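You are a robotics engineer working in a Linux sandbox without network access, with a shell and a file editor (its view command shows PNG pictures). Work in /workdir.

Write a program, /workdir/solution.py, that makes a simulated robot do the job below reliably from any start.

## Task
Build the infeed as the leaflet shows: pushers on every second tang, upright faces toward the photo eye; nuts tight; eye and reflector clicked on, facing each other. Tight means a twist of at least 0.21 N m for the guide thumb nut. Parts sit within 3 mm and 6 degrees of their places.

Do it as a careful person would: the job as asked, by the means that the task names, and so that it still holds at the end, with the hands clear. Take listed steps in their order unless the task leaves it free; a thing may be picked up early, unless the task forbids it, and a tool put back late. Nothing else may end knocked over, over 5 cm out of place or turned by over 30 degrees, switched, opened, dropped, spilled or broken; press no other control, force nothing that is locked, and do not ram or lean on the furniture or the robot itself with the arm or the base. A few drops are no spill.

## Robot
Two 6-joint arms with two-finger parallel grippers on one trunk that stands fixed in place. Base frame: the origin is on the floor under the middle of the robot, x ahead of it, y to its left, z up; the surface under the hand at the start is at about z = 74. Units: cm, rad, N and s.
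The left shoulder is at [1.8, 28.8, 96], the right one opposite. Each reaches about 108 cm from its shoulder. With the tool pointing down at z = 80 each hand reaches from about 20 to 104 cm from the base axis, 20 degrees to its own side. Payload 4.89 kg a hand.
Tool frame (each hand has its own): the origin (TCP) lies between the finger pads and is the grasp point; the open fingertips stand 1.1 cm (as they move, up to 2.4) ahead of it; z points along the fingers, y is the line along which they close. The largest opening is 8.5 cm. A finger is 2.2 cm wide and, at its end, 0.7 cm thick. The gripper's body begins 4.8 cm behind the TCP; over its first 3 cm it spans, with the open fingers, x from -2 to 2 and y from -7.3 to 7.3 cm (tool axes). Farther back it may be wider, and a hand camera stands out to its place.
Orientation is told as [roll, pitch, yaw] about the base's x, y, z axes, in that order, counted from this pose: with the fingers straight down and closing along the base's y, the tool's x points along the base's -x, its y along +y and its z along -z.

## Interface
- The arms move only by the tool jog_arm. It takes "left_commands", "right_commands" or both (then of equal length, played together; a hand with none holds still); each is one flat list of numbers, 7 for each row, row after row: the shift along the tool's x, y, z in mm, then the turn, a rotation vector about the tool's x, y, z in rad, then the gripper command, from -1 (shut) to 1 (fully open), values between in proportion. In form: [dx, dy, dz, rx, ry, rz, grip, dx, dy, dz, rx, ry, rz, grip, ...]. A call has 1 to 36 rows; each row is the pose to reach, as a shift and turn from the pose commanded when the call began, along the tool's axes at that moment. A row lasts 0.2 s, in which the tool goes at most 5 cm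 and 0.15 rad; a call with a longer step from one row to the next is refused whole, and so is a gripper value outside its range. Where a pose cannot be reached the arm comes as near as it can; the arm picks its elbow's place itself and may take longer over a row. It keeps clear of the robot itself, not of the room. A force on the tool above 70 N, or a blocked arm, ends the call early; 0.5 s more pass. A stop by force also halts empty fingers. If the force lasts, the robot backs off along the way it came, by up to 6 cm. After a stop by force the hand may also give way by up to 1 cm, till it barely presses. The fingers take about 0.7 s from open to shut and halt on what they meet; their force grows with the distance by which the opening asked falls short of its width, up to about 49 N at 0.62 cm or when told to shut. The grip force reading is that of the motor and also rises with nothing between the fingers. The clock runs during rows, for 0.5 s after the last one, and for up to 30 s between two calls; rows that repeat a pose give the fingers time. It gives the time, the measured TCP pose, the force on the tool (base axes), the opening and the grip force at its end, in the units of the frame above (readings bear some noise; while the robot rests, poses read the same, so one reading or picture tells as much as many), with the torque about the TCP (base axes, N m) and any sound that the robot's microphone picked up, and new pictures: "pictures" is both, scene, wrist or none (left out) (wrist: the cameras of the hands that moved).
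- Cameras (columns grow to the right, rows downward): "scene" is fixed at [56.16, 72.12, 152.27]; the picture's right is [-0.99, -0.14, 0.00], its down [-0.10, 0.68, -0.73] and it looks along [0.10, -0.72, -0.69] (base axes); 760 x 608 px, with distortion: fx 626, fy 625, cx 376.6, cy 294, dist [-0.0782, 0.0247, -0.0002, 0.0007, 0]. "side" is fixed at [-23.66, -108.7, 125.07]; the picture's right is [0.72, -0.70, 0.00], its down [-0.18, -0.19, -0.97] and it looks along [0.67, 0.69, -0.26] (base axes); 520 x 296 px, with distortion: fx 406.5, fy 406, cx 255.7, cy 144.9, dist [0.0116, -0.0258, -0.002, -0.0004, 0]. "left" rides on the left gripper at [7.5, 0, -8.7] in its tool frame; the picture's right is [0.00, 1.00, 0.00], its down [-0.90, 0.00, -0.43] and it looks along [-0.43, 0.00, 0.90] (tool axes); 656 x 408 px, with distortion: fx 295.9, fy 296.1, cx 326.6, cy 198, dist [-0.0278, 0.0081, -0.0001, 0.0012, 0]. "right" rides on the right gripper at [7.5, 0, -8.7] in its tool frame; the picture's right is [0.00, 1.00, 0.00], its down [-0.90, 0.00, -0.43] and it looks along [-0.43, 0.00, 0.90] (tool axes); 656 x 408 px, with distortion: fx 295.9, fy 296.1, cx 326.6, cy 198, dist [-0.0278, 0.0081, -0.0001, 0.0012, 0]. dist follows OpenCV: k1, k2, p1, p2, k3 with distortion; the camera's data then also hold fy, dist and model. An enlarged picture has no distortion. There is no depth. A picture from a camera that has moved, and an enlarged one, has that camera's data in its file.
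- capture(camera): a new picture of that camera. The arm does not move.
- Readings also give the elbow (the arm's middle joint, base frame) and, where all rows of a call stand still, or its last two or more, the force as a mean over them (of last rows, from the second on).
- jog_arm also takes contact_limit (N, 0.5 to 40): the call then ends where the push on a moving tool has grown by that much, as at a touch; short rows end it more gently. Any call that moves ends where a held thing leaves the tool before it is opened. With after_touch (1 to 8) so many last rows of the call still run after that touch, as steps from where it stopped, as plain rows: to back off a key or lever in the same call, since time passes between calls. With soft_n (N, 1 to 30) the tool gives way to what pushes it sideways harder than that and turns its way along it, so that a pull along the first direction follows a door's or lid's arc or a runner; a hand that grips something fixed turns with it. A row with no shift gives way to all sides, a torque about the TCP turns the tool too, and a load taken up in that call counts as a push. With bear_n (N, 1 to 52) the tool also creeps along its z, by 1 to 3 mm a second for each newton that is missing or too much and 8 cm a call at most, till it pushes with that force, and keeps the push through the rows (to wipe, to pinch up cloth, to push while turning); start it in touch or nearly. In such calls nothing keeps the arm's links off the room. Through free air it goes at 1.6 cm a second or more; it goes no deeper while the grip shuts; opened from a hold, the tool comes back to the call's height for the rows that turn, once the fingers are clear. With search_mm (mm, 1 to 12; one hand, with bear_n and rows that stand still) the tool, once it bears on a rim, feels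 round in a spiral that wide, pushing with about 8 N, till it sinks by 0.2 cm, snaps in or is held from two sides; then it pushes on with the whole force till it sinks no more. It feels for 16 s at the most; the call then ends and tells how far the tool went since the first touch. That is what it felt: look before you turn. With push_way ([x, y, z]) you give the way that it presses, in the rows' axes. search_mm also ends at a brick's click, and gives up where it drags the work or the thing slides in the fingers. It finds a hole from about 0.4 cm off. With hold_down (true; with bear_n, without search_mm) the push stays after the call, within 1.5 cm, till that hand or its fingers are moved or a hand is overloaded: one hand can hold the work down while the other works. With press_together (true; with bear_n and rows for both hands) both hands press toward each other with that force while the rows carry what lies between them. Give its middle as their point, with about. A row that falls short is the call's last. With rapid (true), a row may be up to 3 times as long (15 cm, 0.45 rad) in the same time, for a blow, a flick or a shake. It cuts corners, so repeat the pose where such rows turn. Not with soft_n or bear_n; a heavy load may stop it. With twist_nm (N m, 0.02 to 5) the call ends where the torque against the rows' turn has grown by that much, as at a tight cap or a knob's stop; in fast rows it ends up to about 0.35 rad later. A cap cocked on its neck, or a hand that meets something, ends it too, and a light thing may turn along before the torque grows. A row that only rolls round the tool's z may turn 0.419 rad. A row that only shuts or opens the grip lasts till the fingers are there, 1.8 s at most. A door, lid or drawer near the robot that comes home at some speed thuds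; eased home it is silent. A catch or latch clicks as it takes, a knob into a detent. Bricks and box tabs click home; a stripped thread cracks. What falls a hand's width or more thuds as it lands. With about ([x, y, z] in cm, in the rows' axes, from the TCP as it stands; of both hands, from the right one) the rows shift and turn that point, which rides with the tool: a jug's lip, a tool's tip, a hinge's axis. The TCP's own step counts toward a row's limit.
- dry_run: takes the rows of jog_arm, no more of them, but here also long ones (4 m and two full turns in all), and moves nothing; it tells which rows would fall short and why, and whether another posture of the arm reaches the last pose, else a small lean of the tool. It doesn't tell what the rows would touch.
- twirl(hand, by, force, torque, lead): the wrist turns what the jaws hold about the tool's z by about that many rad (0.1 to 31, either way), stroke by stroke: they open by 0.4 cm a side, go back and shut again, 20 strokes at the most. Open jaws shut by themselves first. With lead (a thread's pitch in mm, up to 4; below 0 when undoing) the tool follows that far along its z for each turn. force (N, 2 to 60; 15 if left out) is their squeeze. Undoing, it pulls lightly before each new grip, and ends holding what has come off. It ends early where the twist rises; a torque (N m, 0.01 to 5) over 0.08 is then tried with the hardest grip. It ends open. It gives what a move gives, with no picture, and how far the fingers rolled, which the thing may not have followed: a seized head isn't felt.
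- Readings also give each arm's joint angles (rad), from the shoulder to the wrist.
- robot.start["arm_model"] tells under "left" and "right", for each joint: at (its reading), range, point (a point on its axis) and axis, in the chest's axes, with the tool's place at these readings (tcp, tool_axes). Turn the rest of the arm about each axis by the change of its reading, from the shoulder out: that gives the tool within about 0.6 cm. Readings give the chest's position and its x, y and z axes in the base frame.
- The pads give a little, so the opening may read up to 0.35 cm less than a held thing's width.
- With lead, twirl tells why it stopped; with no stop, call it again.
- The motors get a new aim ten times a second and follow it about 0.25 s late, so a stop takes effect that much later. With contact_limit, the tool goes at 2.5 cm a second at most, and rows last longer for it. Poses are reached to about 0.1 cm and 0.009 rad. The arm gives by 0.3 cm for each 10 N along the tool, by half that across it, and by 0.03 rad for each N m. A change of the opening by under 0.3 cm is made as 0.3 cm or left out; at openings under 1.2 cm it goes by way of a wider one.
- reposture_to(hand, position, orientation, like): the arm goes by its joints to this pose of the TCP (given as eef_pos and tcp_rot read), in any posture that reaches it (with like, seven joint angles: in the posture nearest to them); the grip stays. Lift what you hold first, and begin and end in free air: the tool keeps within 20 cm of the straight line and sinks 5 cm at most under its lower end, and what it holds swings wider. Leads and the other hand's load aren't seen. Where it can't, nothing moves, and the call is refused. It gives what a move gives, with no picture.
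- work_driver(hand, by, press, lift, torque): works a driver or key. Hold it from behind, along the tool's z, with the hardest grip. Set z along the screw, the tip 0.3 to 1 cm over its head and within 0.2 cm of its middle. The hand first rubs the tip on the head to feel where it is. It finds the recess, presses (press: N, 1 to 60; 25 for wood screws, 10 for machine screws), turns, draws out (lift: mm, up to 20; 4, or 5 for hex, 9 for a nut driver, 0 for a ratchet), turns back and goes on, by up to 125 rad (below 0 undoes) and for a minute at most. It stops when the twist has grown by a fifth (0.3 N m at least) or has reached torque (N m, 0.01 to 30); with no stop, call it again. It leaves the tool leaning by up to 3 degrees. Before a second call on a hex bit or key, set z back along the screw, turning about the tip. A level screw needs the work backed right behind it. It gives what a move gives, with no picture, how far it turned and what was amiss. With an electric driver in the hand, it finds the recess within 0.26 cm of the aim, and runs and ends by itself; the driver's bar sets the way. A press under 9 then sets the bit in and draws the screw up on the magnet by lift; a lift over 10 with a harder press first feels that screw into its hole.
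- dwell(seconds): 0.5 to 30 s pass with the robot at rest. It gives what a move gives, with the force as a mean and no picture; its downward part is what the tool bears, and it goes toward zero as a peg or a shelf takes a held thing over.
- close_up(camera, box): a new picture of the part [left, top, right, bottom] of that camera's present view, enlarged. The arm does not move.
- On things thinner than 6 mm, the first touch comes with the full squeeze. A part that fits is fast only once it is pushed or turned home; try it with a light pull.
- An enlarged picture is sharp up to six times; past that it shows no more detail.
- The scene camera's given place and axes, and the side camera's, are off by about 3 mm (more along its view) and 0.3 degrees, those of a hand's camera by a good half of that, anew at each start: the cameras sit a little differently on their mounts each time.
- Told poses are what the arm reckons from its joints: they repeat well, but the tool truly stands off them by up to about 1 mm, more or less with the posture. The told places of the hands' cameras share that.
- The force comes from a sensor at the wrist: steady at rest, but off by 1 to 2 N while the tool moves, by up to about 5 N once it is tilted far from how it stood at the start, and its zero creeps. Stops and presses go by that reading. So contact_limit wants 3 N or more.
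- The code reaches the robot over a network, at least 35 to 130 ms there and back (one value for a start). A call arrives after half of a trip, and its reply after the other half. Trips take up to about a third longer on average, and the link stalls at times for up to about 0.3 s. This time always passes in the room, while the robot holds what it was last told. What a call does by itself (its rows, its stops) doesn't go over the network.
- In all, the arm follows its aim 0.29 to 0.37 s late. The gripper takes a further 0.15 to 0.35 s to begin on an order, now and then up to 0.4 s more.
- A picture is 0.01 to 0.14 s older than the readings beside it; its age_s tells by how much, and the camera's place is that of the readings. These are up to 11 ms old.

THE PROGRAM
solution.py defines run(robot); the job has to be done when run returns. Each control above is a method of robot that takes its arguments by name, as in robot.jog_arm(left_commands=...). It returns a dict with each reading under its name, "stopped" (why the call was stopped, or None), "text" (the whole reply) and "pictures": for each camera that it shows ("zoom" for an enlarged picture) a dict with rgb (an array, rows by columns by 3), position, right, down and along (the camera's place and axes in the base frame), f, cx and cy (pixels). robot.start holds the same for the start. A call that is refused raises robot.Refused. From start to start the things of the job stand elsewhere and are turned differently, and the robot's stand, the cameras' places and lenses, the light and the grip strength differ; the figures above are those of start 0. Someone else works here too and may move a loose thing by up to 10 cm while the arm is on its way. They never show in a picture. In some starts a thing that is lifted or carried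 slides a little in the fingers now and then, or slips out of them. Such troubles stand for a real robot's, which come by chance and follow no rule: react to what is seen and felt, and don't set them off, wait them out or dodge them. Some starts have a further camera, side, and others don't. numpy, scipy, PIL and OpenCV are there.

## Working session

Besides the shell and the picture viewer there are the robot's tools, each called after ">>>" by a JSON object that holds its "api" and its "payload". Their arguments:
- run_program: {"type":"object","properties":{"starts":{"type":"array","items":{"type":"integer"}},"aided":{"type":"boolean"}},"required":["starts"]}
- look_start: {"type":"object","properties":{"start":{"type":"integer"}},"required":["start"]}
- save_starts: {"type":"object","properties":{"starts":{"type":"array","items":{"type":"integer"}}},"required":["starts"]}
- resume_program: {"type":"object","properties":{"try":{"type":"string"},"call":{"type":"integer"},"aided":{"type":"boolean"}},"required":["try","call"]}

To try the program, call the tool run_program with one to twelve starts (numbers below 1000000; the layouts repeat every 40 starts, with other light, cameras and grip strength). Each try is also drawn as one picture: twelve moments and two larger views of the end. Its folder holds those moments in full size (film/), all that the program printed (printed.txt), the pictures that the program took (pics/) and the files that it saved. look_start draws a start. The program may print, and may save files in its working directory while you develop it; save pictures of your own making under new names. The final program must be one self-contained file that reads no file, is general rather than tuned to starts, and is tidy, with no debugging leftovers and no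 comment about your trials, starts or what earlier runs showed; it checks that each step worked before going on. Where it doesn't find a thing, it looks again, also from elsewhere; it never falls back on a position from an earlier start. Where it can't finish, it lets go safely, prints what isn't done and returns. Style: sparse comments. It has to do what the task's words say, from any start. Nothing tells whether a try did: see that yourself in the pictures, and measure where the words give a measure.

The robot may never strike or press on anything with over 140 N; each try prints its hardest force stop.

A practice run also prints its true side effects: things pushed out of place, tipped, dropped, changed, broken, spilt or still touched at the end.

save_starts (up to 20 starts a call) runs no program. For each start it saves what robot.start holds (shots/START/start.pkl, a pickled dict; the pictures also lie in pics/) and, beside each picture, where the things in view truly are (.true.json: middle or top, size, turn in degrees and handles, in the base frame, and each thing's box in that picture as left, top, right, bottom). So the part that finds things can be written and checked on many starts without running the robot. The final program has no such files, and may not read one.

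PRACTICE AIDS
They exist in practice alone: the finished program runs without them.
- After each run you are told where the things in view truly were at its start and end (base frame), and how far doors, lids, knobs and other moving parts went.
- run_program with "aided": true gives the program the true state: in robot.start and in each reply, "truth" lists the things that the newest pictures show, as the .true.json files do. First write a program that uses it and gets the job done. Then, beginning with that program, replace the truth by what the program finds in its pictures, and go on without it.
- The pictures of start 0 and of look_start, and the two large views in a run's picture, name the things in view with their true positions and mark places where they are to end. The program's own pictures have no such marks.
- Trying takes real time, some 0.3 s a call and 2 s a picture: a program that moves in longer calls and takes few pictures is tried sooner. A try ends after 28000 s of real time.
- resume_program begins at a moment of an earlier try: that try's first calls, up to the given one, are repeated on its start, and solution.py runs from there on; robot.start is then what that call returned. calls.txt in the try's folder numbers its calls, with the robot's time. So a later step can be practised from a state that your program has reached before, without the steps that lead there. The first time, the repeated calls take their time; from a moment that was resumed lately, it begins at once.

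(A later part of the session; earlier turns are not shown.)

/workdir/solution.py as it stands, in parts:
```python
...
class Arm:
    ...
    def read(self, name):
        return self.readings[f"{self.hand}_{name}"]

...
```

```bash
cd /workdir && cp solution.py bak/dev_029.py && cat dev/[a-i]_*.py > solution.py && python -c "import ast;ast.parse(open('solution.py').read())" && wc solution.py && sed -n 1,420p solution.py
```

```text
 1928 11916 98429 solution.py
"""Builds the infeed: pushers, wear strips, side guides, thumb nuts, photo eye and reflector.

Lengths are in cm, poses are 4 x 4 matrices in the base frame.
"""
import contextlib
import functools
import itertools
import re

import cv2
import numpy as np
from scipy import ndimage
from scipy.spatial.transform import Rotation

HANDS = ("left", "right")
X, Y, Z = np.eye(3)
TOOL_DOWN = np.diag([-1.0, 1.0, -1.0])
TABLE = 74.0
OPEN = 8.5


# ---------------------------------------------------------------- geometry

def rot(vector):
    return cv2.Rodrigues(np.asarray(vector, float))[0]


def rotvec(matrix):
    return Rotation.from_matrix(matrix[:3, :3]).as_rotvec()


def pose(place=(0, 0, 0), turn=None):
    T = np.eye(4)
    T[:3, 3] = place
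    if turn is not None:
        T[:3, :3] = turn
    return T


def inv(T):
    return pose(-T[:3, :3].T @ T[:3, 3], T[:3, :3].T)


def apply(T, points):
    return np.asarray(points, float) @ T[:3, :3].T + T[:3, 3]


def shifted(T, by):
    return pose(T[:3, 3] + by, T[:3, :3])


def unit(v):
    return v / (np.linalg.norm(v, axis=-1, keepdims=True) + 1e-12)


def wrap(angle):
    return (angle + np.pi) % (2 * np.pi) - np.pi


def heading(v):
    return np.arctan2(v[1], v[0])


def lean_between(a, b):
    """Rotation vector of the shortest turn from direction a to direction b."""
    axis = np.cross(a, b)
    return unit(axis) * np.arctan2(np.linalg.norm(axis), a @ b)


def grid_of(*axes):
    return np.stack(np.meshgrid(*axes, indexing="ij"), -1).reshape(-1, len(axes))


def tool_turn(yaw, lean=(0, 0, 0)):
    return rot(lean) @ rot(Z * yaw) @ TOOL_DOWN


def yaw_and_lean(T):
    lean = lean_between(-Z, T[:3, 2])
    return heading(-(rot(-lean) @ T[:3, 0])), lean


# ---------------------------------------------------------------- shapes

class Shape:
    """Convex prisms with points sampled along their edges."""

    def __init__(self, spacing):
        self.spacing = spacing
        self.planes, self.boxes, self.solids, self.samples = [], [], [], []

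    def edge(self, a, b, face, other, weight, outline_only=False):
        length = np.linalg.norm(b - a)
        count, weight = int(length / self.spacing + 0.637) or 1, weight * (0.3 if length > 20 else 1)
        for t in (np.arange(count) + 0.5) / count:
            self.samples.append([*(a + t * (b - a)), *unit(b - a), *face, *other, weight, outline_only])

    def prism(self, outline, low, high, frame=np.eye(4), weight=1.0, smooth=False, open_foot=False):
        outline = np.asarray(outline, float)
        foot, top = (apply(frame, np.c_[outline, np.full(len(outline), z)]) for z in (low, high))
        up = frame[:3, 2]
        sides = unit(np.cross(np.roll(foot, -1, 0) - foot, up))
        for i in range(len(outline) if weight else 0):
            self.edge(top[i - 1], top[i], up, sides[i - 1], weight)
            self.edge(foot[i], top[i], sides[i - 1], sides[i], weight, smooth)
            if not open_foot:
                self.edge(foot[i - 1], foot[i], -up, sides[i - 1], weight)
        normals = np.vstack([sides, up, -up])
        self.planes.append(np.c_[normals, np.sum(normals * np.vstack([foot, top[0], foot[0]]), 1)])
        self.solids.append(np.vstack([foot, top]))
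        least, most = np.r_[outline.min(0), low], np.r_[outline.max(0), high]
        self.boxes.append((frame @ pose((least + most) / 2), (most - least) / 2))
        return self

    def box(self, xs, ys, zs, **options):
        (x0, x1), (y0, y1) = sorted(xs), sorted(ys)
        return self.prism([(x0, y0), (x1, y0), (x1, y1), (x0, y1)], *zs, **options)

    def rod(self, x, y, radius, zs, sides=24, **options):
        turns = np.arange(sides) * 2 * np.pi / sides
        self.prism(np.c_[np.cos(turns), np.sin(turns)] * radius + [x, y], *zs, smooth=True, **options)
        if radius > 1:
            frame, half = self.boxes.pop()
            self.boxes += [(frame @ pose(turn=rot(Z * k * np.pi / 4)), half * [1, 0.41, 1]) for k in range(4)]
        return self

    def mark(self, corners, normal, weight=1.0):
        corners = np.asarray(corners, float)
        for a, b in zip(np.roll(corners, 1, 0), corners):
            self.edge(a, b, normal, normal, weight)
        return self

    def ring(self, centre, radius, normal=Z, weight=1.0):
        turns = np.arange(24) * np.pi / 12
        return self.mark(np.c_[np.cos(turns), np.sin(turns), 0 * turns] * radius + centre, normal, weight)

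    def done(self):
        table = np.array(self.samples).reshape(-1, 14)
        self.points, self.tangents, self.faces, self.others = (table[:, i:i + 3] for i in (0, 3, 6, 9))
        self.weights, self.outline_only = table[:, 12], table[:, 13] > 0
        self.corners = np.vstack(self.solids)
        self.middle = (self.corners.min(0) + self.corners.max(0)) / 2
        self.radius = np.linalg.norm(self.corners - self.middle, axis=1).max()
        self.levers = np.sqrt(self.radius ** 2 - np.ptp(self.corners, axis=0) ** 2 / 4)
        self.frames = np.array([frame for frame, _ in self.boxes])
        self.halves = np.array([half for _, half in self.boxes])
        return self

    def skin(self, solid, density):
        """Points spread evenly over the bare faces of one solid, each with its normal."""
        low, size = self.solids[solid].min(0) - 0.25, np.ptp(self.solids[solid], axis=0) + 0.5
        cloud = low + size * (np.arange(2 * density * size.prod())[:, None] * [0.8191725, 0.6710436, 0.5497005] % 1)
        rows = []
        for *normal, offset in self.planes[solid]:
            height = cloud @ normal - offset
            points = (cloud - np.outer(height, normal))[np.abs(height) < 0.25]
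            within = self.depths(points) > -1e-6
            rows += [[*point, *normal] for point in points[within[solid] & (within.sum(0) == 1)]]
        return np.array(rows).reshape(-1, 6)

    def depths(self, points):
        """How deep each point lies within each solid."""
        return np.array([(planes[:, 3] - points @ planes[:, :3].T).min(1) for planes in self.planes])

    def hits(self, T, eye, points, grow=0.0):
        """For each solid and each ray from the eye through a point: where it enters, as a share of the way there."""
        eye, points = apply(inv(T), eye), apply(inv(T), points)
        entries = np.full((len(self.planes), len(points)), np.inf)
        rays = points - eye
        near = np.linalg.norm(np.cross(unit(rays), self.middle - eye), axis=1) < self.radius + 2 * grow
        for entry, planes in zip(entries, self.planes if near.any() else ()):
            rate = rays[near] @ planes[:, :3].T
            t = (planes[:, 3] + grow - planes[:, :3] @ eye) / np.where(rate == 0, 1e-12, rate)
            enter = np.maximum(np.where(rate < 0, t, -np.inf).max(1), 0)
            entry[near] = np.where(enter < np.where(rate >= 0, t, np.inf).min(1), enter, np.inf)
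        return entries

    def hides(self, T, eye, points, grow=0.0):
        return self.hits(T, eye, points, grow).min(0) < 1


# ---------------------------------------------------------------- the kit
# Conveyor frame: origin on the deck at the middle tang, x toward the photo eye, y toward the eye's side.
# Part frames: origin under the socket or between the holes, z up as built, x the way the part faces.

DECK = 4.4
TANG_PITCH = 3.81
STUD = np.array([8.5, 3.5, 2.6])
PEG = np.array([16.2, 4.0, 2.5])
ACROSS_Y = pose(turn=rot(X * np.pi / 2))
ALONG_X = pose(turn=np.column_stack([Y, Z, X]))
HALF_TURN = pose(turn=rot(Z * np.pi))
ON_EDGES, EDGE_SPAN = unit(np.array([0, -1.68, 2.62])), 3.65  # a side guide that lies like a roof
SIGNS = ((1, 1), (-1, 1), (-1, -1), (1, -1))


def rectangle(x, y, z, half_x, half_y):
    return [(x + i * half_x, y + j * half_y, z) for i, j in SIGNS]


def conveyor_shape():
    shape = Shape(0.25)
    for side in (1, -1):
        y = side * PEG[1]
        shape.box((-14.42, 17.9), (side * 1.03, side * 5.97), (-2.5, 0), weight=0.4)
        shape.box((PEG[0] - 1.07, PEG[0] + 1.07), (y - 1.08, y + 1.08), (0, 1.26))
        shape.box((PEG[0] - 0.42, PEG[0] + 0.42), (y - 0.42, y + 0.42), (1.26, PEG[2] - 0.1), weight=0)
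        shape.mark(rectangle(PEG[0], y, PEG[2], 0.3, 0.3), Z, 2)
    for i, j in SIGNS:
        shape.rod(i * STUD[0], j * STUD[1], 0.4, (0, STUD[2] - 0.1), sides=8, weight=0)
        shape.ring(STUD * [i, j, 1], 0.3)
    for x in np.arange(-3, 4) * TANG_PITCH:
        shape.mark(rectangle(x, 0, -0.22, 1.19, 0.8), Z)
        shape.box((x - 0.5, x + 0.5), (-0.2, 0.2), (-0.22, 1.22), weight=0.5)
        shape.mark(rectangle(x, 0, 1.41, 0.4, 0.1), Z)
    shape.box((-14.4, 17.9), (-1.03, 1.03), (-2.5, -0.3), weight=0)
    for x in (-10.9, 14.4):
        shape.box((x - 1.5, x + 1.5), (-5.5, 5.5), (-DECK, -2.5), weight=0)
        shape.box((x - 1.5, x + 1.5), (-8.6, 8.6), (-DECK, 0.4 - DECK), weight=0)
        for y in (-7.3, 7.3):
            shape.rod(x, y, 0.8, (-DECK, 1.1 - DECK), sides=8, weight=0)
    return shape.done()


def leaflet_shape():
    sheet = pose((0, -9.4, 0.2), rot(-X * 0.5))
    shape = Shape(1.0).box((-21, 21), (0, 0.2), (0, 30), frame=sheet)
    shape.box((-21, 21), (-9.2, 9.65), (0, 0.3), weight=0)
    return shape.box((-15, 15), (0.3, 10), (6, 28), frame=sheet, weight=0).done()


def finger_reach(gap):
    """How far the fingertips stand ahead of the TCP."""
    return np.sqrt(5.75 ** 2 - (gap / 2 - 0.565) ** 2) - 3.33


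@functools.lru_cache(maxsize=None)
def gripper_shape(gap, whole=True):
    tip, inner = finger_reach(gap), gap / 2
    shape = Shape(1.0)
    stairs = ((1.1, 0, 0.72, 0, 1), (1.1, 0, 1.38, 0.7, 4), (1.9, 0, 2.0, 3.9, 4.6), (1.9, 1, 3.3, 4.5, 5.6),
              (1.9, 2, min(4.7, 7.3 - inner), 5.6, 7.3))
    for side, (wide, within, without, near, far) in itertools.product((1, -1), stairs):
        ys = side * (max(inner - within, min(inner, 0.8)) - 0.2 * (not whole)), side * (inner + without)
        shape.box((-wide, wide), ys, (tip - far, tip - near), weight=0)
    shape.box((-2, 2), (-6.1 - 0.14 * gap, 6.1 + 0.14 * gap), (-9.5, -4.8), weight=0)
    if whole:
        shape.box((-5.6, 3.8), (-4.3, 4.3), (-21, -7.8), weight=0)
        shape.box((-6.5, 6.5), (-6.5, 6.5), (-30, -18), weight=0)
        shape.box((3.8, 9.8), (-2.2, 2.2), (-12.2, -8.9), weight=0)
    return shape.done()


class Kind:
    """One sort of part.

    paints: the colours of its solids, the most telling one first.
    grips: closing axis, width, a point between the faces, and how far past it the fingertips go.
    rests: the direction that points down as it may lie, and how many turns it then is from upright.
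    tips: directions that may point down when it is let go to fall flat.
    """

    def __init__(self, name, shape, paints, grips, rests, twins=(), tips=(), turned=False, hull=None):
        self.name, self.shape, self.paints, self.grips = name, shape.done(), paints, grips
        self.paint, self.painted = next(iter(paints.items()))
        self.twins, self.tips, self.turned = [np.eye(4), *twins], [unit(np.array(down)) for down in tips], turned
        self.long = self.shape.radius > 10
        density = 1.0 if self.long else 4.0
        self.skins = {paint: hull.skin(0, density) if hull else np.vstack([shape.skin(i, density) for i in solids])
                      for paint, solids in paints.items()}
        self.rests = [(unit(np.array(down, float)), turns) for down, turns in rests]

    def lying(self, down, place, yaw):
        """Its pose on the table with its middle over `place`."""
        turn = rot(Z * yaw) @ (rot(lean_between(down, -Z)) if down[2] < 0.999 else rot(X * np.pi))
        middle = turn @ self.shape.middle
        return pose((place[0] - middle[0], place[1] - middle[1], TABLE - (self.shape.corners @ turn[2]).min()), turn)

    def rest(self, T):
        return max(self.rests, key=lambda rest: -rest[0] @ T[2, :3])

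    def plain(self, T):
        """Of the poses that look the same as T, the one for which the rests and grips are given."""
        if self.turned:
            return T @ pose(turn=rot(Z * heading(-T[2])))
        if self is STRIP and T[2, 2] < 0:
            return T @ pose(2 * self.shape.middle, rot(X * np.pi))
        return T


CONVEYOR, LEAFLET = conveyor_shape(), leaflet_shape()
BENCH = Shape(1.0).box((-63.3, 66.7), (-26.8, 43), (-DECK - 3, -DECK), weight=0).done()
SURROUNDINGS = (Shape(1.0).box((-59.5, -38), (22.3, 39), (-DECK, 9.3 - DECK), weight=0)
                .box((-64, 67), (41, 50), (-DECK, 80), weight=0).done())
PUSHER = Kind(
    "pusher",
    Shape(0.15).prism([(-1.08, 0), (1.08, 0), (1.08, 4.56), (0.49, 4.56), (-1.08, 2.12)], -0.79, 0.79, ACROSS_Y),
    {"warm": [0]}, [(Y, 1.6, (0, 0, 2.1), 0.5), (X, 2.2, (0, 0, 1.5), 0.6), (Z, 4.6, (0.6, 0, 2.28), 0.6)],
    [(-Z, 0), (Y, 1), (-Y, 1), (X, 1), (-X, 1), ((-2.44, 0, 1.57), 2)])
STRIP = Kind(
    "wear strip",
    Shape(0.3).box((-13.48, 13.48), (-2.39, 2.39), (0, 1.19)).ring((8.5, 0, 1.19), 0.6).ring((-8.5, 0, 1.19), 0.6),
    {"green": [0]}, [(Y, 4.8, (0, 0, 0.6), 0.3), (Z, 1.2, (0, -1.7, 0.6), 0.55), (-Z, 1.2, (0, 1.7, 0.6), 0.55)],
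    [(-Z, 0)], [HALF_TURN], [(0, 1.3, -1), (0, -1.3, -1)])
GUIDE = Kind(
    "side guide",
    Shape(0.3).box((-13.5, 13.5), (-1.25, 1.37), (0, 0.37)).box((-13.5, 13.5), (1.37, 1.74), (0, 2.05))
    .ring((8.5, 0, 0.37), 0.5).ring((-8.5, 0, 0.37), 0.5).ring((8.5, 0, 0), 0.5, -Z).ring((-8.5, 0, 0), 0.5, -Z),
    {"pale": [0, 1]},
    [(Y, 0.4, (0, 1.555, 1.3), 0.55), (Z, 0.4, (0, -0.5, 0.185), 0.55),
     (np.cross(X, ON_EDGES), EDGE_SPAN, (0, 0.245, 1.025), 0.12)],
    [(-Z, 0), (Y, 1), (ON_EDGES, 2)], tips=[(0, 1, -1)],
    hull=Shape(1.0).prism([(-1.25, 0), (1.74, 0), (1.74, 2.05), (1.37, 2.05), (-1.25, 0.37)], -13.5, 13.5, ALONG_X))
NUT = Kind(
    "thumb nut",
    Shape(0.15).rod(0, 0, 1.39, (2.11, 3.1), weight=0.5).rod(0, 0, 1.32, (3.1, 3.2), open_foot=True)
    .rod(0, 0, 0.79, (0, 2.11)).ring((0, 0, 3.2), 0.48),
    {"dark": [0, 1], "brass": [2]},
    [(Y, 2.8, (0, 0, 2.65), 0.55), (Z, 3.2, (0, 0, 1.6), 0.6), (Y, 1.6, (0, 0, 0.8), 0.5)],
    [(-Z, 0), ((2.11, 0, -0.6), 1), (X, 1), (Z, 2)], turned=True)
EYE = Kind(
    "photo eye",
    Shape(0.15).box((-1.19, 1.19), (-1.18, 1.18), (0, 3.59)).rod(0, 2.35, 0.72, (1.19, 1.6), frame=ALONG_X, weight=2)
    .rod(0, 2.57, 0.36, (-1.98, -1.19), frame=ALONG_X, weight=2),
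    {"blue": [0]},
    [(Y, 2.4, (0, 0, 2.0), 0.6), (X, 3.6, (-0.19, 0, 2.5), 0.6), (Z, 3.6, (0, 0, 1.8), 0.6)],
    [(Y, 1), (-Y, 1), (-Z, 0), (Z, 2), ((1.63, 0, -0.41), 1), ((-2.21, 0, -0.79), 1)])
REFLECTOR = Kind(
    "reflector",
    Shape(0.15).box((-0.88, 0.88), (-1.19, 1.19), (0, 3.59)).box((0.88, 1.23), (-0.99, 0.99), (1.21, 3.38), weight=2),
    {"warm": [1], "pale": [0]},
    [(Y, 2.4, (0, 0, 2.0), 0.6), (X, 2.15, (0.18, 0, 2.3), 0.6), (Z, 3.6, (0, 0, 1.8), 0.6)],
    [(-X, 1), (-Z, 0), (Y, 1), (-Y, 1), (X, 1), (Z, 2)])
KIT = {PUSHER: 4, STRIP: 2, GUIDE: 2, NUT: 4, EYE: 1, REFLECTOR: 1}


# ---------------------------------------------------------------- arm kinematics

class Kinematics:
    """Closed-form reach and wrist angle of one arm, in its elbow-up posture."""

    def __init__(self, start, hand):
        model = start["arm_model"][hand]
        point = np.array(model["point"]) + start["chest position"]
        axis = np.array(model["axis"])
        tcp = np.array(model["tcp"]) + start["chest position"]
        tool = np.array(model["tool_axes"])
        across = axis[1]

        def span(a, b):
            return np.linalg.norm(np.cross(a - b, across))

        self.base = point[0]
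        self.side = (point[5] - point[0]) @ across
        self.upper, self.fore = span(point[3], point[1]), span(point[4], point[3])
        self.shortest, self.longest = 27.0, self.upper + self.fore
        self.link = abs((point[6] - point[5]) @ axis[5])
        self.length = (tcp - point[5]) @ tool[2]
        self.limit = model["range"][6][1]

    def solve(self, T):
        """For one pose or a stack: the arm's stretch in cm, the wrist's roll from its middle, and its bend."""
        x, y, z, place = np.moveaxis(T[..., :3, :], -1, 0)
        centre = place - self.length * z - self.base
        radius = np.maximum(np.linalg.norm(centre[..., :2], axis=-1), abs(self.side) + 1e-6)
        swing = np.arctan2(centre[..., 1], centre[..., 0]) - np.arcsin(self.side / radius)
        across = np.stack([-np.sin(swing), np.cos(swing), 0 * swing], -1)
        ahead = np.cross(z, across)
        stretch = np.linalg.norm(centre - self.link * unit(ahead) - self.side * across, axis=-1)
        roll = np.arctan2(np.sum(ahead * y, -1), -np.sum(ahead * x, -1))
        return stretch, -roll, np.linalg.norm(ahead, axis=-1)

    def spare(self, T):
        """Spare reach in cm; negative where the arm cannot take the pose or back away from it."""
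        stretch, roll, bend = self.solve(T)
        spare = np.minimum(self.longest - stretch, self.solve(T @ pose(-10 * Z))[0] - self.shortest)
        return np.where((np.abs(roll) < self.limit - 0.15) & (bend > 0.4), spare, -10.0)


# ---------------------------------------------------------------- fitting shapes to pictures

class View:
    """A picture with its camera, and what the grippers may hide in it."""

    def __init__(self, picture, correction=np.eye(4)):
        self.rgb = picture["rgb"].astype(np.float32)
        axes = np.column_stack([picture["right"], picture["down"], picture["along"]])
        self.told = pose(picture["position"], Rotation.from_matrix(axes).as_matrix())
        self.T = self.told @ correction
        self.focal = np.array([picture["f"], picture.get("fy", picture["f"])])
        self.centre = np.array([picture["cx"], picture["cy"]])
        self.dist = np.array(picture.get("dist", np.zeros(5)), float)
        self.size = np.array(self.rgb.shape[1::-1])
        self.blockers = []

    def pixels(self, local):
        x, y = np.moveaxis(local[..., :2] / np.maximum(local[..., 2:], 0.05), -1, 0)
        k1, k2, p1, p2, k3 = self.dist
        r2 = np.minimum(x * x + y * y, 4.0)
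        gain = 1 + r2 * (k1 + r2 * (k2 + r2 * k3))
        bent = [x * gain + 2 * p1 * x * y + p2 * (r2 + 2 * x * x), y * gain + p1 * (r2 + 2 * y * y) + 2 * p2 * x * y]
        return np.stack(bent, -1) * self.focal + self.centre

    def project(self, points):
        return self.pixels(apply(inv(self.T), points))

    def ground(self, pixels, height):
        """Where the rays through these pixels meet a level plane."""
        lens = np.array([[self.focal[0], 0, self.centre[0]], [0, self.focal[1], self.centre[1]], [0, 0, 1]])
        flat = cv2.undistortPoints(np.asarray(pixels, float).reshape(-1, 1, 2), lens, self.dist)[:, 0]
        rays = np.c_[flat, np.ones(len(flat))] @ self.T[:3, :3].T
        return self.T[:3, 3] + rays * (height - self.T[2, 3]) / np.minimum(rays[:, 2:], -1e-3)

    def sample(self, pixels, image=None):
        pixels = np.asarray(pixels, np.float32)
        return cv2.remap(self.rgb if image is None else image, pixels[..., 0], pixels[..., 1], cv2.INTER_LINEAR,
                         borderMode=cv2.BORDER_REPLICATE)

    def sees(self, points, others=(), margin=3):
        local = apply(inv(self.T), points)
```

```bash
cd /workdir && sed -n 421,860p solution.py
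```

```text
        pixels = self.pixels(local)
        seen = np.all((pixels > margin) & (pixels < self.size - 1 - margin), -1) & (local[..., 2] > 2)
        for shape, T in [*self.blockers, *others]:
            if seen.any():
                seen[seen] = ~shape.hides(T, self.T[:3, 3], points[seen], 0.06)
        return seen


class Edges:
    """The contrast across each visible edge point of a shape, out to `reach` on either side."""

    def __init__(self, view, shape, T, reach, others=()):
        self.view = view
        eye = apply(inv(T), view.T[:3, 3])
        sight = unit(eye - shape.points)
        facing = np.sum(sight * shape.faces, 1), np.sum(sight * shape.others, 1)
        most, least = np.maximum(*facing), np.minimum(*facing)
        keep = np.where(shape.outline_only, (most > 0) & (least <= 0), most > 0.03)
        keep &= np.abs(np.sum(sight * shape.tangents, 1)) < 0.95
        lifted = apply(T, shape.points + 0.08 * unit(shape.faces + shape.others))
        keep[keep] = view.sees(lifted[keep], others)
        keep[keep] = ~shape.hides(T, view.T[:3, 3], lifted[keep])
        self.count = int(keep.sum())
        if not self.count:
            return
        self.points, self.weights = shape.points[keep], shape.weights[keep]
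        local = apply(inv(view.T) @ T, self.points)
        self.scale = view.focal[0] / np.median(local[:, 2])
        self.start = view.pixels(local)
        along = unit(view.project(apply(T, self.points + 0.01 * shape.tangents[keep])) - self.start)
        self.across = along[:, ::-1] * [1, -1]
        self.span = int(reach * self.scale) + 4
        steps = np.arange(-self.span - 1, self.span + 2)
        line = self.start[:, None] + steps[:, None] * self.across[:, None]
        profile = sum(view.sample(line + s * along[:, None]) for s in (-2, -1, 0, 1, 2)) / 5
        profile = ndimage.gaussian_filter1d(profile, 0.7, axis=1, mode="nearest")
        self.slope = np.linalg.norm(profile[:, 2:] - profile[:, :-2], axis=2)
        contrast = self.slope / (np.linalg.norm(profile[:, 1:-1], axis=2) + 50)
        peak = self.slope >= ndimage.maximum_filter1d(self.slope, 3, axis=1)
        peak[:, [0, -1]] = False
        self.strength = peak * contrast ** 2 / (contrast ** 2 + 0.07 ** 2)

    def offsets(self, T, camera=None):
        moved = self.view.pixels(apply(inv(self.view.T if camera is None else camera) @ T, self.points))
        return np.sum((moved - self.start) * self.across, 1)

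    def nearest(self, expected, width):
        """Sub-pixel offset and weight of the best edge near each expected offset."""
        steps = np.arange(-self.span, self.span + 1)
        merit = self.strength * np.sqrt(self.slope) * np.exp(-0.5 * ((steps - expected[:, None]) / width) ** 2)
        rows, best = np.arange(self.count), np.clip(merit.argmax(1), 1, 2 * self.span - 1)
        a, b, c = (self.slope[rows, best + i] for i in (-1, 0, 1))
        fine = np.clip(0.5 * (c - a) / np.maximum(2 * b - a - c, 1e-6), -0.5, 0.5)
        return steps[best] + fine, self.strength[rows, best] * self.weights


def robust_solve(groups, predict, prior, widths=(0.06, 0.04, 0.03)):
    """Parameters that bring predict(edges, parameters) onto the edges found; `prior` holds their spreads."""
    values = np.zeros(len(prior))
    step = np.eye(len(prior)) * 1e-4
    for width in widths:
        found = [g.nearest(predict(g, values), max(width * g.scale, 1.0)) for g in groups]
        for _ in range(3):
            normal = np.diag(1 / np.square(prior))
            pull = -normal @ values
            for g, (target, weight) in zip(groups, found):
                now = predict(g, values)
                slopes = np.stack([predict(g, values + s) - now for s in step], 1) / 1e-4
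                spread = max(width * g.scale / 2, 0.5)
                weight = weight / (1 + ((target - now) / spread) ** 2) / (4 * spread ** 2)
                normal += slopes.T @ (slopes * weight[:, None])
                pull += slopes.T @ (weight * (target - now))
            values = values + np.linalg.solve(normal, pull)
    return values


def agreement(groups, T):
    """Share of the visible edge points that lie on an edge of the picture."""
    hit = total = 0.0
    for g in groups:
        now = g.offsets(T)
        width = max(0.04 * g.scale, 1.0)
        target, weight = g.nearest(now, width)
        hit += np.sum(weight * np.exp(-0.5 * ((target - now) / width) ** 2))
        total += g.weights.sum()
    return hit / max(total, 1e-9)


def fit(views, shape, T, freedom, others=(), frame=None):
    """Moves a shape from T onto its edges in the views. Gives the pose, the agreement and the number of points.

    `freedom` is how far it may shift along and turn about the axes of `frame` (level, at its middle, if left out).
    """
    freedom = np.asarray(freedom, float)
    free = np.flatnonzero(freedom)
    frame = pose(apply(T, shape.middle)) if frame is None else frame
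    lever = np.where(free < 3, 1.0, shape.radius)

    def moved(T, values):
        twist = np.zeros(6)
        twist[free] = values
        return frame @ pose(twist[:3], rot(twist[3:])) @ inv(frame) @ T

    def look(T, reach):
        return [g for g in (Edges(view, shape, T, reach, others) for view in views) if g.count]

    span = freedom[free] * lever
    for _ in range(2):
        groups = look(T, np.linalg.norm(span))
        if not groups:
            return T, 0.0, 0
        pitch = max(np.sort(span)[-3:].max() / 7, 0.03)
        axes = [np.arange(-int(s / pitch), int(s / pitch) + 1) * pitch for s in span]
        grid = np.stack(np.meshgrid(*axes), -1).reshape(-1, len(free)) / lever
        score = -0.01 * np.linalg.norm(grid / freedom[free], axis=1) * sum(g.weights.sum() for g in groups)
        for g in groups:
            slopes = np.stack([g.offsets(moved(T, s)) for s in np.eye(len(free)) * 1e-3], 1) / 1e-3
            blur = max(0.6 * pitch * g.scale, 0.8)
            soft = np.minimum(ndimage.gaussian_filter1d(g.strength, blur, axis=1) * blur * 2.5,
                              ndimage.maximum_filter1d(g.strength, 2 * int(2 * blur) + 1, axis=1))
            index = np.clip(np.rint(grid @ slopes.T).astype(int) + g.span, 0, 2 * g.span)
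            score += soft[np.arange(g.count), index] @ g.weights
        T = moved(T, grid[score.argmax()])
        if pitch < 0.07:
            break
        span = np.minimum(span, 1.5 * pitch)
    groups = look(T, 0.15)
    if not groups:
        return T, 0.0, 0
    T = moved(T, robust_solve(groups, lambda g, values: g.offsets(moved(T, values)), freedom[free] / 2))
    return T, agreement(groups, T), sum(g.count for g in groups)


def polish(views, shape, T, others):
    """As `fit`, but free in all six ways and from close to the mark."""
    def moved(T, twist):
        return T @ pose(shape.middle + twist[:3], rot(twist[3:])) @ pose(-shape.middle)

    for width in (0.16, 0.1, 0.06, 0.04):
        groups = [g for g in (Edges(view, shape, T, 2 * width, others) for view in views) if g.count]
        prior = 0.2 / np.r_[1, 1, 1, shape.levers]
        T = moved(T, robust_solve(groups, lambda g, twist: g.offsets(moved(T, twist)), prior, [width]))
    return T, agreement(groups, T), sum(g.count for g in groups)


def calibrate(looks, shape, T):
    """The error of a hand camera's mount, from two sets of pictures of a level shape at opposite turns of the hand."""
    places = [fit(views, shape, T, (0.8, 0.8, 0.5, 0, 0, 0))[0][:3, 3] for views in looks]
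    T = pose([*np.mean(places, 0)[:2], T[2, 3]], T[:3, :3])
    correction = pose(np.mean([(T[:3, 3] - place) @ views[0].told[:3, :3] for place, views in zip(places, looks)], 0))
    views = sum(looks, [])
    prior = [0.2, 0.2, 0.2, 0.003, 0.003, 0.003, 0.5, 0.5, 0.02]

    def placed(values):
        return pose(T[:3, 3] + [*values[6:8], 0], rot(Z * values[8]) @ T[:3, :3])

    def predict(edges, values):
        return edges.offsets(placed(values), edges.view.T @ pose(values[:3], rot(values[3:6])))

    for width in (0.15, 0.08, 0.05):
        for view in views:
            view.T = view.told @ correction
        groups = [g for g in (Edges(view, shape, T, 2 * width) for view in views) if g.count]
        values = robust_solve(groups, predict, prior, (width, 0.7 * width))
        T, correction = placed(values), correction @ pose(values[:3], rot(values[3:6]))
    for view in views:
        view.T = view.told @ correction
    return correction, T, agreement([g for g in (Edges(view, shape, T, 0.1) for view in views) if g.count], T)


# ---------------------------------------------------------------- finding things

class Part:
    def __init__(self, kind, T, score=0.0):
        self.kind, self.T, self.score = kind, T, score

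    @property
    def body(self):
        return self.kind.shape, self.T

    @property
    def middle(self):
        return apply(self.T, self.kind.shape.middle)


def cover(view, bodies, grow=0):
    """The pixels that these shapes take up."""
    mask = np.zeros(view.size[::-1], np.uint8)
    for shape, T in bodies:
        to_camera = inv(view.T) @ T
        for solid in shape.solids:
            local = apply(to_camera, solid)
            if local[:, 2].min() > 0.5:
                cv2.fillConvexPoly(mask, cv2.convexHull(np.rint(view.pixels(local)).astype(np.int32)), 1)
    return cv2.dilate(mask, np.ones((2 * grow + 1,) * 2, np.uint8)) > 0


def has_paint(name, rgb, bench):
    """Tells the colours of the kit apart, relative to the colour of the bench."""
    relative = (rgb + 4) / (bench + 4)
    r, g, b = np.moveaxis(relative, -1, 0)
    most, least = np.maximum(np.maximum(r, g), b), np.minimum(np.minimum(r, g), b)
    if name == "warm":
        clipped = rgb[..., 0] > 240
        return (r > np.where(clipped, 1.45, 1.9) * g) & (r > 2.2 * b) & (r > 0.45)
    if name == "green":
        return (g > 1.5 * r) & (g > 1.3 * b) & (g > 0.2)
    if name == "blue":
        return (b > 2.0 * r) & (b > 1.25 * g) & (b > 0.3)
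    if name == "pale":
        return (least > 1.3) & (most < 1.6 * least)
    if name == "brass":
        return (r > 2.2 * b) & (g > 1.5 * b) & (r > 1.05 * g) & (r < 2.1 * g) & (r > 0.45)
    return most < (0.6 if name == "black" else 1.1)


def wrong_end(view, T, others):
    """Whether the picture contradicts an eye or reflector at T: its foot has a socket, its top is plain."""
    spots = grid_of(*[np.linspace(-0.6, 0.6, 9)] * 2)
    slope = np.c_[spots, np.ones(len(spots))]
    for height, outward in ((0, -T[:3, 2]), (3.6, T[:3, 2])):
        points = apply(T, slope * [1, 1, height])
        sight = view.T[:3, 3] - points.mean(0)
        if view.focal[0] * (sight @ outward) / (sight @ sight) > 5 and view.sees(points, others).all():
            light = np.log(view.sample(view.project(points)[None])[0].sum(1) + 30)
            roughness = np.std(light - slope @ np.linalg.lstsq(slope, light, rcond=None)[0])
            return roughness > 0.17 if height else roughness < 0.12
    return False


def disc(radius):
    return cv2.getStructuringElement(cv2.MORPH_ELLIPSE, (2 * int(radius) + 1,) * 2)


def best_place(views, inside, outside, places):
    """Of these (x, y, yaw), the one where the inside points look brightest against the outside points."""
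    total = np.zeros(len(places))
    cos, sin = np.cos(places[:, 2:]), np.sin(places[:, 2:])
    points = np.vstack([inside, outside])
    world = np.stack([places[:, :1] + cos * points[:, 0] - sin * points[:, 1],
                      places[:, 1:2] + sin * points[:, 0] + cos * points[:, 1], 0 * cos + points[:, 2]], -1)
    for view in views:
        light = np.log(cv2.GaussianBlur(view.rgb.min(2), (0, 0), 1.5) + 20)
        light[cover(view, view.blockers, 3)] = np.nan
        light[[0, -1]] = light[:, [0, -1]] = np.nan
        for i in range(0, len(places), 5000):
            values = view.sample(view.project(world[i:i + 5000]), light)
            total[i:i + 5000] += np.nansum(np.clip(values[:, :len(inside)] - values[:, len(inside):], -0.3, 0.7), 1)
    return places[total.argmax()]


class Evidence:
    """What each pixel of a picture says for or against a part of one sort that is not yet accounted for."""

    def __init__(self, scene, view, kind):
        self.view, self.eye, self.votes = view, view.T[:3, 3], {}
        rows, columns = np.arange(1, view.size[1], 3), np.arange(1, view.size[0], 3)
        ends = view.ground(grid_of(rows, columns)[:, ::-1], TABLE)
        bodies = view.blockers + scene.bodies(sure=True) + [(SURROUNDINGS, scene.conveyor)]
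        entries = np.array([np.ones(len(ends))] + [shape.hits(T, self.eye, ends).min(0) for shape, T in bodies])

        def image(values):
            return cv2.resize(np.float32(values).reshape(len(rows), -1), view.size, interpolation=cv2.INTER_NEAREST)

        self.depth = cv2.erode(image(entries.min(0) * np.linalg.norm(ends - self.eye, axis=1)), disc(2))
        self.depth[[0, -1]] = self.depth[:, [0, -1]] = 0
        paints = {CONVEYOR: ("pale", "dark", "brass"), **{kind.shape: kind.paints for kind in KIT}}
        rgb = cv2.GaussianBlur(view.rgb, (0, 0), 0.7)
        own = np.any([has_paint(paint, rgb, scene.bench) for paint in kind.paints], 0)
        for paint in kind.paints:
            shows = np.array([False] + [paint in paints.get(shape, [paint]) for shape, _ in bodies])
            known = cv2.dilate(image(shows[entries.argmin(0)] | ~scene.on_bench(ends)), disc(4)) > 0
            found = has_paint("black" if paint == "dark" else paint, rgb, scene.bench)
            weight = 0.5 if paint == "dark" else 1
            self.votes[paint] = np.float32(np.where(found, weight * ~known, np.where(own, -0.2, -1)))

    def patches(self, least, most):
        """The pixels of each coloured patch whose area lies between these, largest first."""
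        view = self.view
        mask = np.any([votes == 1 for votes in self.votes.values()], 0)
        scale = view.focal[0] / (self.eye[2] - TABLE)
        labels, count = ndimage.label(cv2.morphologyEx(np.uint8(mask), cv2.MORPH_OPEN, disc(0.2 * scale)))
        patches = [np.argwhere(labels == i + 1)[:, ::-1] for i in range(count)]
        return sorted((pixels for pixels in patches if least < len(pixels) / scale ** 2 < most), key=len, reverse=True)

    def weigh(self, paint, points, normals):
        """The votes on the faces that these points of many poses turn to the camera."""
        sight = np.float32(self.eye) - points
        distance = np.linalg.norm(sight, axis=-1)
        pixels = self.view.project(points)
        facing = np.maximum(np.sum(sight * normals, -1), 0) / distance
        unhidden = distance < self.view.sample(pixels, self.depth) + 0.2
        return np.sum(facing * unhidden * self.view.sample(pixels, self.votes[paint]), -1)


def likely_poses(evidence, kind, pixels, level):
    """Poses in which a part explains a patch of the first picture and the other pictures too, best first.

    If `level`, only those in which it rests on the bench or on a flat top of the infeed.
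    """
    shape, rng = kind.shape, np.random.default_rng(len(pixels))
    count, climbers, tries = 2000, 24 if level else 48, 20
    rests = Rotation.from_matrix([kind.lying(down, (0, 0), 0)[:3, :3] for down, _ in kind.rests])

    def heights(turns):
        return -(turns.as_matrix()[:, 2] @ (shape.corners - shape.middle).T).min(1)

    def merits(turns, middles):
        axes = np.swapaxes(turns.as_matrix(), 1, 2)
        middles[:, 2] = np.maximum(middles[:, 2], TABLE + heights(turns))
        return sum(e.weigh(paint, middles[:, None] + (skin[:, :3] - shape.middle) @ axes, skin[:, 3:] @ axes)
                   for paint, skin in kind.skins.items() for e in evidence)

    def drawn(near):
        """Random poses on the rays through the patch, at heights near these."""
        z = rng.choice(near, count) + rng.normal(0, 0.4, count)
        a, b = (evidence[0].view.ground(rng.choice(pixels, count), z[:, None]) for _ in range(2))
        yaws = heading((a - b).T) if kind.long else rng.uniform(0, 2 * np.pi, count)
        turns = rests[rng.integers(len(rests), size=count)]
        if not level:
            pitches = rng.normal(0, 0.2, count) if kind.long else np.arcsin(rng.uniform(-1, 1, count))
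            turns = Rotation.from_euler("xy", np.c_[rng.uniform(0, 2 * np.pi, count), pitches])
        turns = Rotation.from_rotvec(np.outer(yaws, Z)) * turns
        middles = evidence[0].view.ground([pixels.mean(0)] * count, z[:, None]) + rng.normal(0, 0.3, (count, 3))
        middles += turns.apply(X) * rng.normal(0, 4 * kind.long, (count, 1))
        if level:
            levels = heights(turns)[:, None] + TABLE + np.array([0, DECK, DECK + 1.19, DECK + 1.56])
            middles[:, 2] = levels[np.arange(count), np.abs(levels - z[:, None]).argmin(1)]
        best = np.argsort(-merits(turns, middles))[:climbers]
        return turns[best], middles[best]

    turns, middles = drawn(drawn(TABLE + np.arange(0.5, 10, 0.5))[1][:, 2])
    parent = np.repeat(np.arange(climbers), tries)
    for spread in np.geomspace(1.2 if kind.long else 0.7, 0.06, 12 if level else 20):
        steps = spread * rng.normal(size=(len(parent), 6)) * (rng.random((len(parent), 6)) < 0.5)
        steps[::tries] = 0
        if level:
            middles = middles[parent] + steps[:, :3] * [1, 1, 0]
            turns = Rotation.from_rotvec(steps[:, 3:] * Z / shape.radius) * turns[parent]
        else:
            middles = middles[parent] + turns[parent].apply(steps[:, :3])
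            turns = turns[parent] * Rotation.from_rotvec(steps[:, 3:] / shape.levers)
        merit = merits(turns, middles).reshape(climbers, tries)
        best = merit.argmax(1) + tries * np.arange(climbers)
        turns, middles = turns[best], middles[best]
    merit, poses = merit.max(1), []
    for i in np.argsort(-merit)[:np.sum(merit > max(0.6 * merit.max(), 3))]:
        T = kind.plain(pose(middles[i], turns[i].as_matrix()) @ pose(-shape.middle))
        if all(np.abs(apply(T - U, shape.corners)).max() > 0.6 for U in poses):
            poses.append(T)
    return poses


class Scene:
    """Where the conveyor, the leaflet and the parts are."""

    def __init__(self):
        self.conveyor = self.leaflet = self.bench = None
        self.loose, self.built, self.failed_grasps = [], [], []

    def bodies(self, without=None, sure=False, away_from=None):
        fixed = [(shape, T) for shape, T in ((CONVEYOR, self.conveyor), (LEAFLET, self.leaflet)) if T is not None]
        loose = [part for part in self.loose if (not sure or part.score > 0.88 or part.kind.long)
                 and (away_from is None or np.linalg.norm((part.middle - away_from)[:2]) > 2.2)]
        return fixed + [part.body for part in loose + self.built if part is not without]

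    def on_bench(self, points, margin=0.0):
        local = apply(inv(self.conveyor), points)
        return (np.abs(local[..., 0] - 1.7) < 65 - margin) & (np.abs(local[..., 1] - 8.2) < 35 - margin)

    def find_conveyor(self, views):
        pairs = [((x, s * a), (x, s * b)) for x in np.linspace(-13, 14, 7) for s in (1, -1)
                 for a, b in ((2, 0.6), (5.2, 6.9))]
        pairs += [((a, y), (b, y)) for y in (-5, -2.2, 2.2, 5) for a, b in ((-13.6, -15.4), (14.2, 18.8))]
        pairs += [((14.0, y), (16.4, y)) for y in (-4, 4)] * 3
        inside, outside = (np.c_[side, np.full(len(side), TABLE + DECK)] for side in np.swapaxes(pairs, 0, 1))
        place = best_place(views, inside, outside, grid_of(np.arange(58, 98, 0.8), np.arange(-30, 42, 0.8),
                                                           np.arange(-0.15, 0.16, 0.075) - np.pi / 2))
        place = best_place(views, inside, outside, place + grid_of(np.arange(-1, 1.1, 0.25), np.arange(-3, 3.1, 0.25),
                                                                   np.arange(-0.06, 0.07, 0.02)))
        T = pose((*place[:2], TABLE + DECK), rot(Z * place[2]))
        T, score, _ = fit(views, CONVEYOR, T, (0.6, 1.2, 0, 0, 0, 0.03))
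        self.conveyor = T if score > 0.4 else None
        return self.conveyor is not None

    def find_leaflet(self, views):
        pairs = [((x, 1.0), (x, -1.5)) for x in np.linspace(-20, 20, 11)]
        pairs += [((s * 20.2, up), (s * 22.5, up)) for up in (1, 3, 6, 10, 15) for s in (1, -1)]
        inside, outside = (np.c_[side[:, 0], side[:, 1] * 0.48 - 9.4, side[:, 1] * 0.88 + TABLE]
                           for side in np.swapaxes(pairs, 0, 1))
        around = grid_of(np.arange(16, 38, 0.8), np.arange(-16, 20, 1.0), np.arange(-0.28, 0.29, 0.035))
        place = best_place(views, inside, outside, around + [*self.conveyor[:2, 3], heading(self.conveyor[:, 0])])
        T = pose((*place[:2], TABLE), rot(Z * place[2]))
        self.leaflet = fit(views, LEAFLET, T, (0.8, 0.8, 0, 0, 0, 0.03), self.bodies())[0]

    def open_bench(self, view, bodies, grow=2):
        """The pixels that show the bench or something not yet known on it."""
        columns, rows = np.arange(0, view.size[0] + 7, 8), np.arange(0, view.size[1] + 7, 8)
        local = apply(inv(self.conveyor), view.ground(grid_of(rows, columns)[:, ::-1], TABLE + 1))
        depth = np.minimum(64.3 - np.abs(local[:, 0] - 1.7), 35 - np.abs(local[:, 1] - 8)).reshape(len(rows), -1)
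        pixels = grid_of(np.arange(view.size[1]), np.arange(view.size[0]))[:, ::-1].reshape(*view.size[::-1], 2)
        inside = view.sample(pixels / 8, np.clip(depth, -20, 20).astype(np.float32)) > 0
        return inside & ~cover(view, view.blockers, 4) & ~cover(view, bodies, grow)

    def colours(self, view, part, others):
        """For rays that should meet the coloured faces of a part: whether the picture has that colour there."""
        shape, eye = part.kind.shape, view.T[:3, 3]
        steps = np.linspace(-0.9, 0.9, 7)
        inner = apply(part.T, shape.middle + grid_of(steps, steps, steps) * np.ptp(shape.corners, axis=0) / 2)
        entries = shape.hits(part.T, eye, inner)
        met = np.isfinite(entries.min(0)) & np.isin(entries.argmin(0), part.kind.painted)
        points = eye + (inner[met] - eye) * (entries.min(0)[met, None] - 0.005)
        points = points[view.sees(points, others)]
        if not len(points):
            return np.zeros(0, bool)
        rgb = view.sample(view.project(points)[None])[0]
        matches = has_paint(part.kind.paint, rgb, self.bench)
        relative = rgb / self.bench
        glare = (relative.min(1) > 0.75) & (relative.min(1) + relative.max(1) > 2.3)
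        return matches[matches | ~glare]

    def nearest_views(self, views, part, others, share=0.25):
        spots = apply(part.T, part.kind.shape.corners * 0.5 + part.kind.shape.middle * 0.5)
        if part.kind.long:
            spots = apply(part.T, part.kind.shape.points[::9])
        views = [view for view in views if view.sees(spots, others).mean() > share]
        return sorted(views, key=lambda view: np.linalg.norm(view.T[:3, 3] - part.middle) / view.focal[0])[:4]

    def settle(self, views, part, reach, others):
        """Fits a part by sliding and turning it where it lies."""
        kind = part.kind
        turn = 0 if kind.turned and abs(part.T[2, 2]) > 0.99 else min(reach / kind.shape.radius, 0.25)
        return self.rated(views, kind, *fit(views, kind.shape, part.T, (reach, reach, 0, 0, 0, turn), others), others)

    def buried(self, part):
        """Whether the part would have to share its room with the infeed."""
        points = apply(part.T, part.kind.shape.points)
        bodies = [(CONVEYOR, self.conveyor)] + [other.body for other in self.built]
        return np.mean(np.vstack([shape.depths(apply(inv(T), points)) for shape, T in bodies]).max(0) > 0.25) > 0.16
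```

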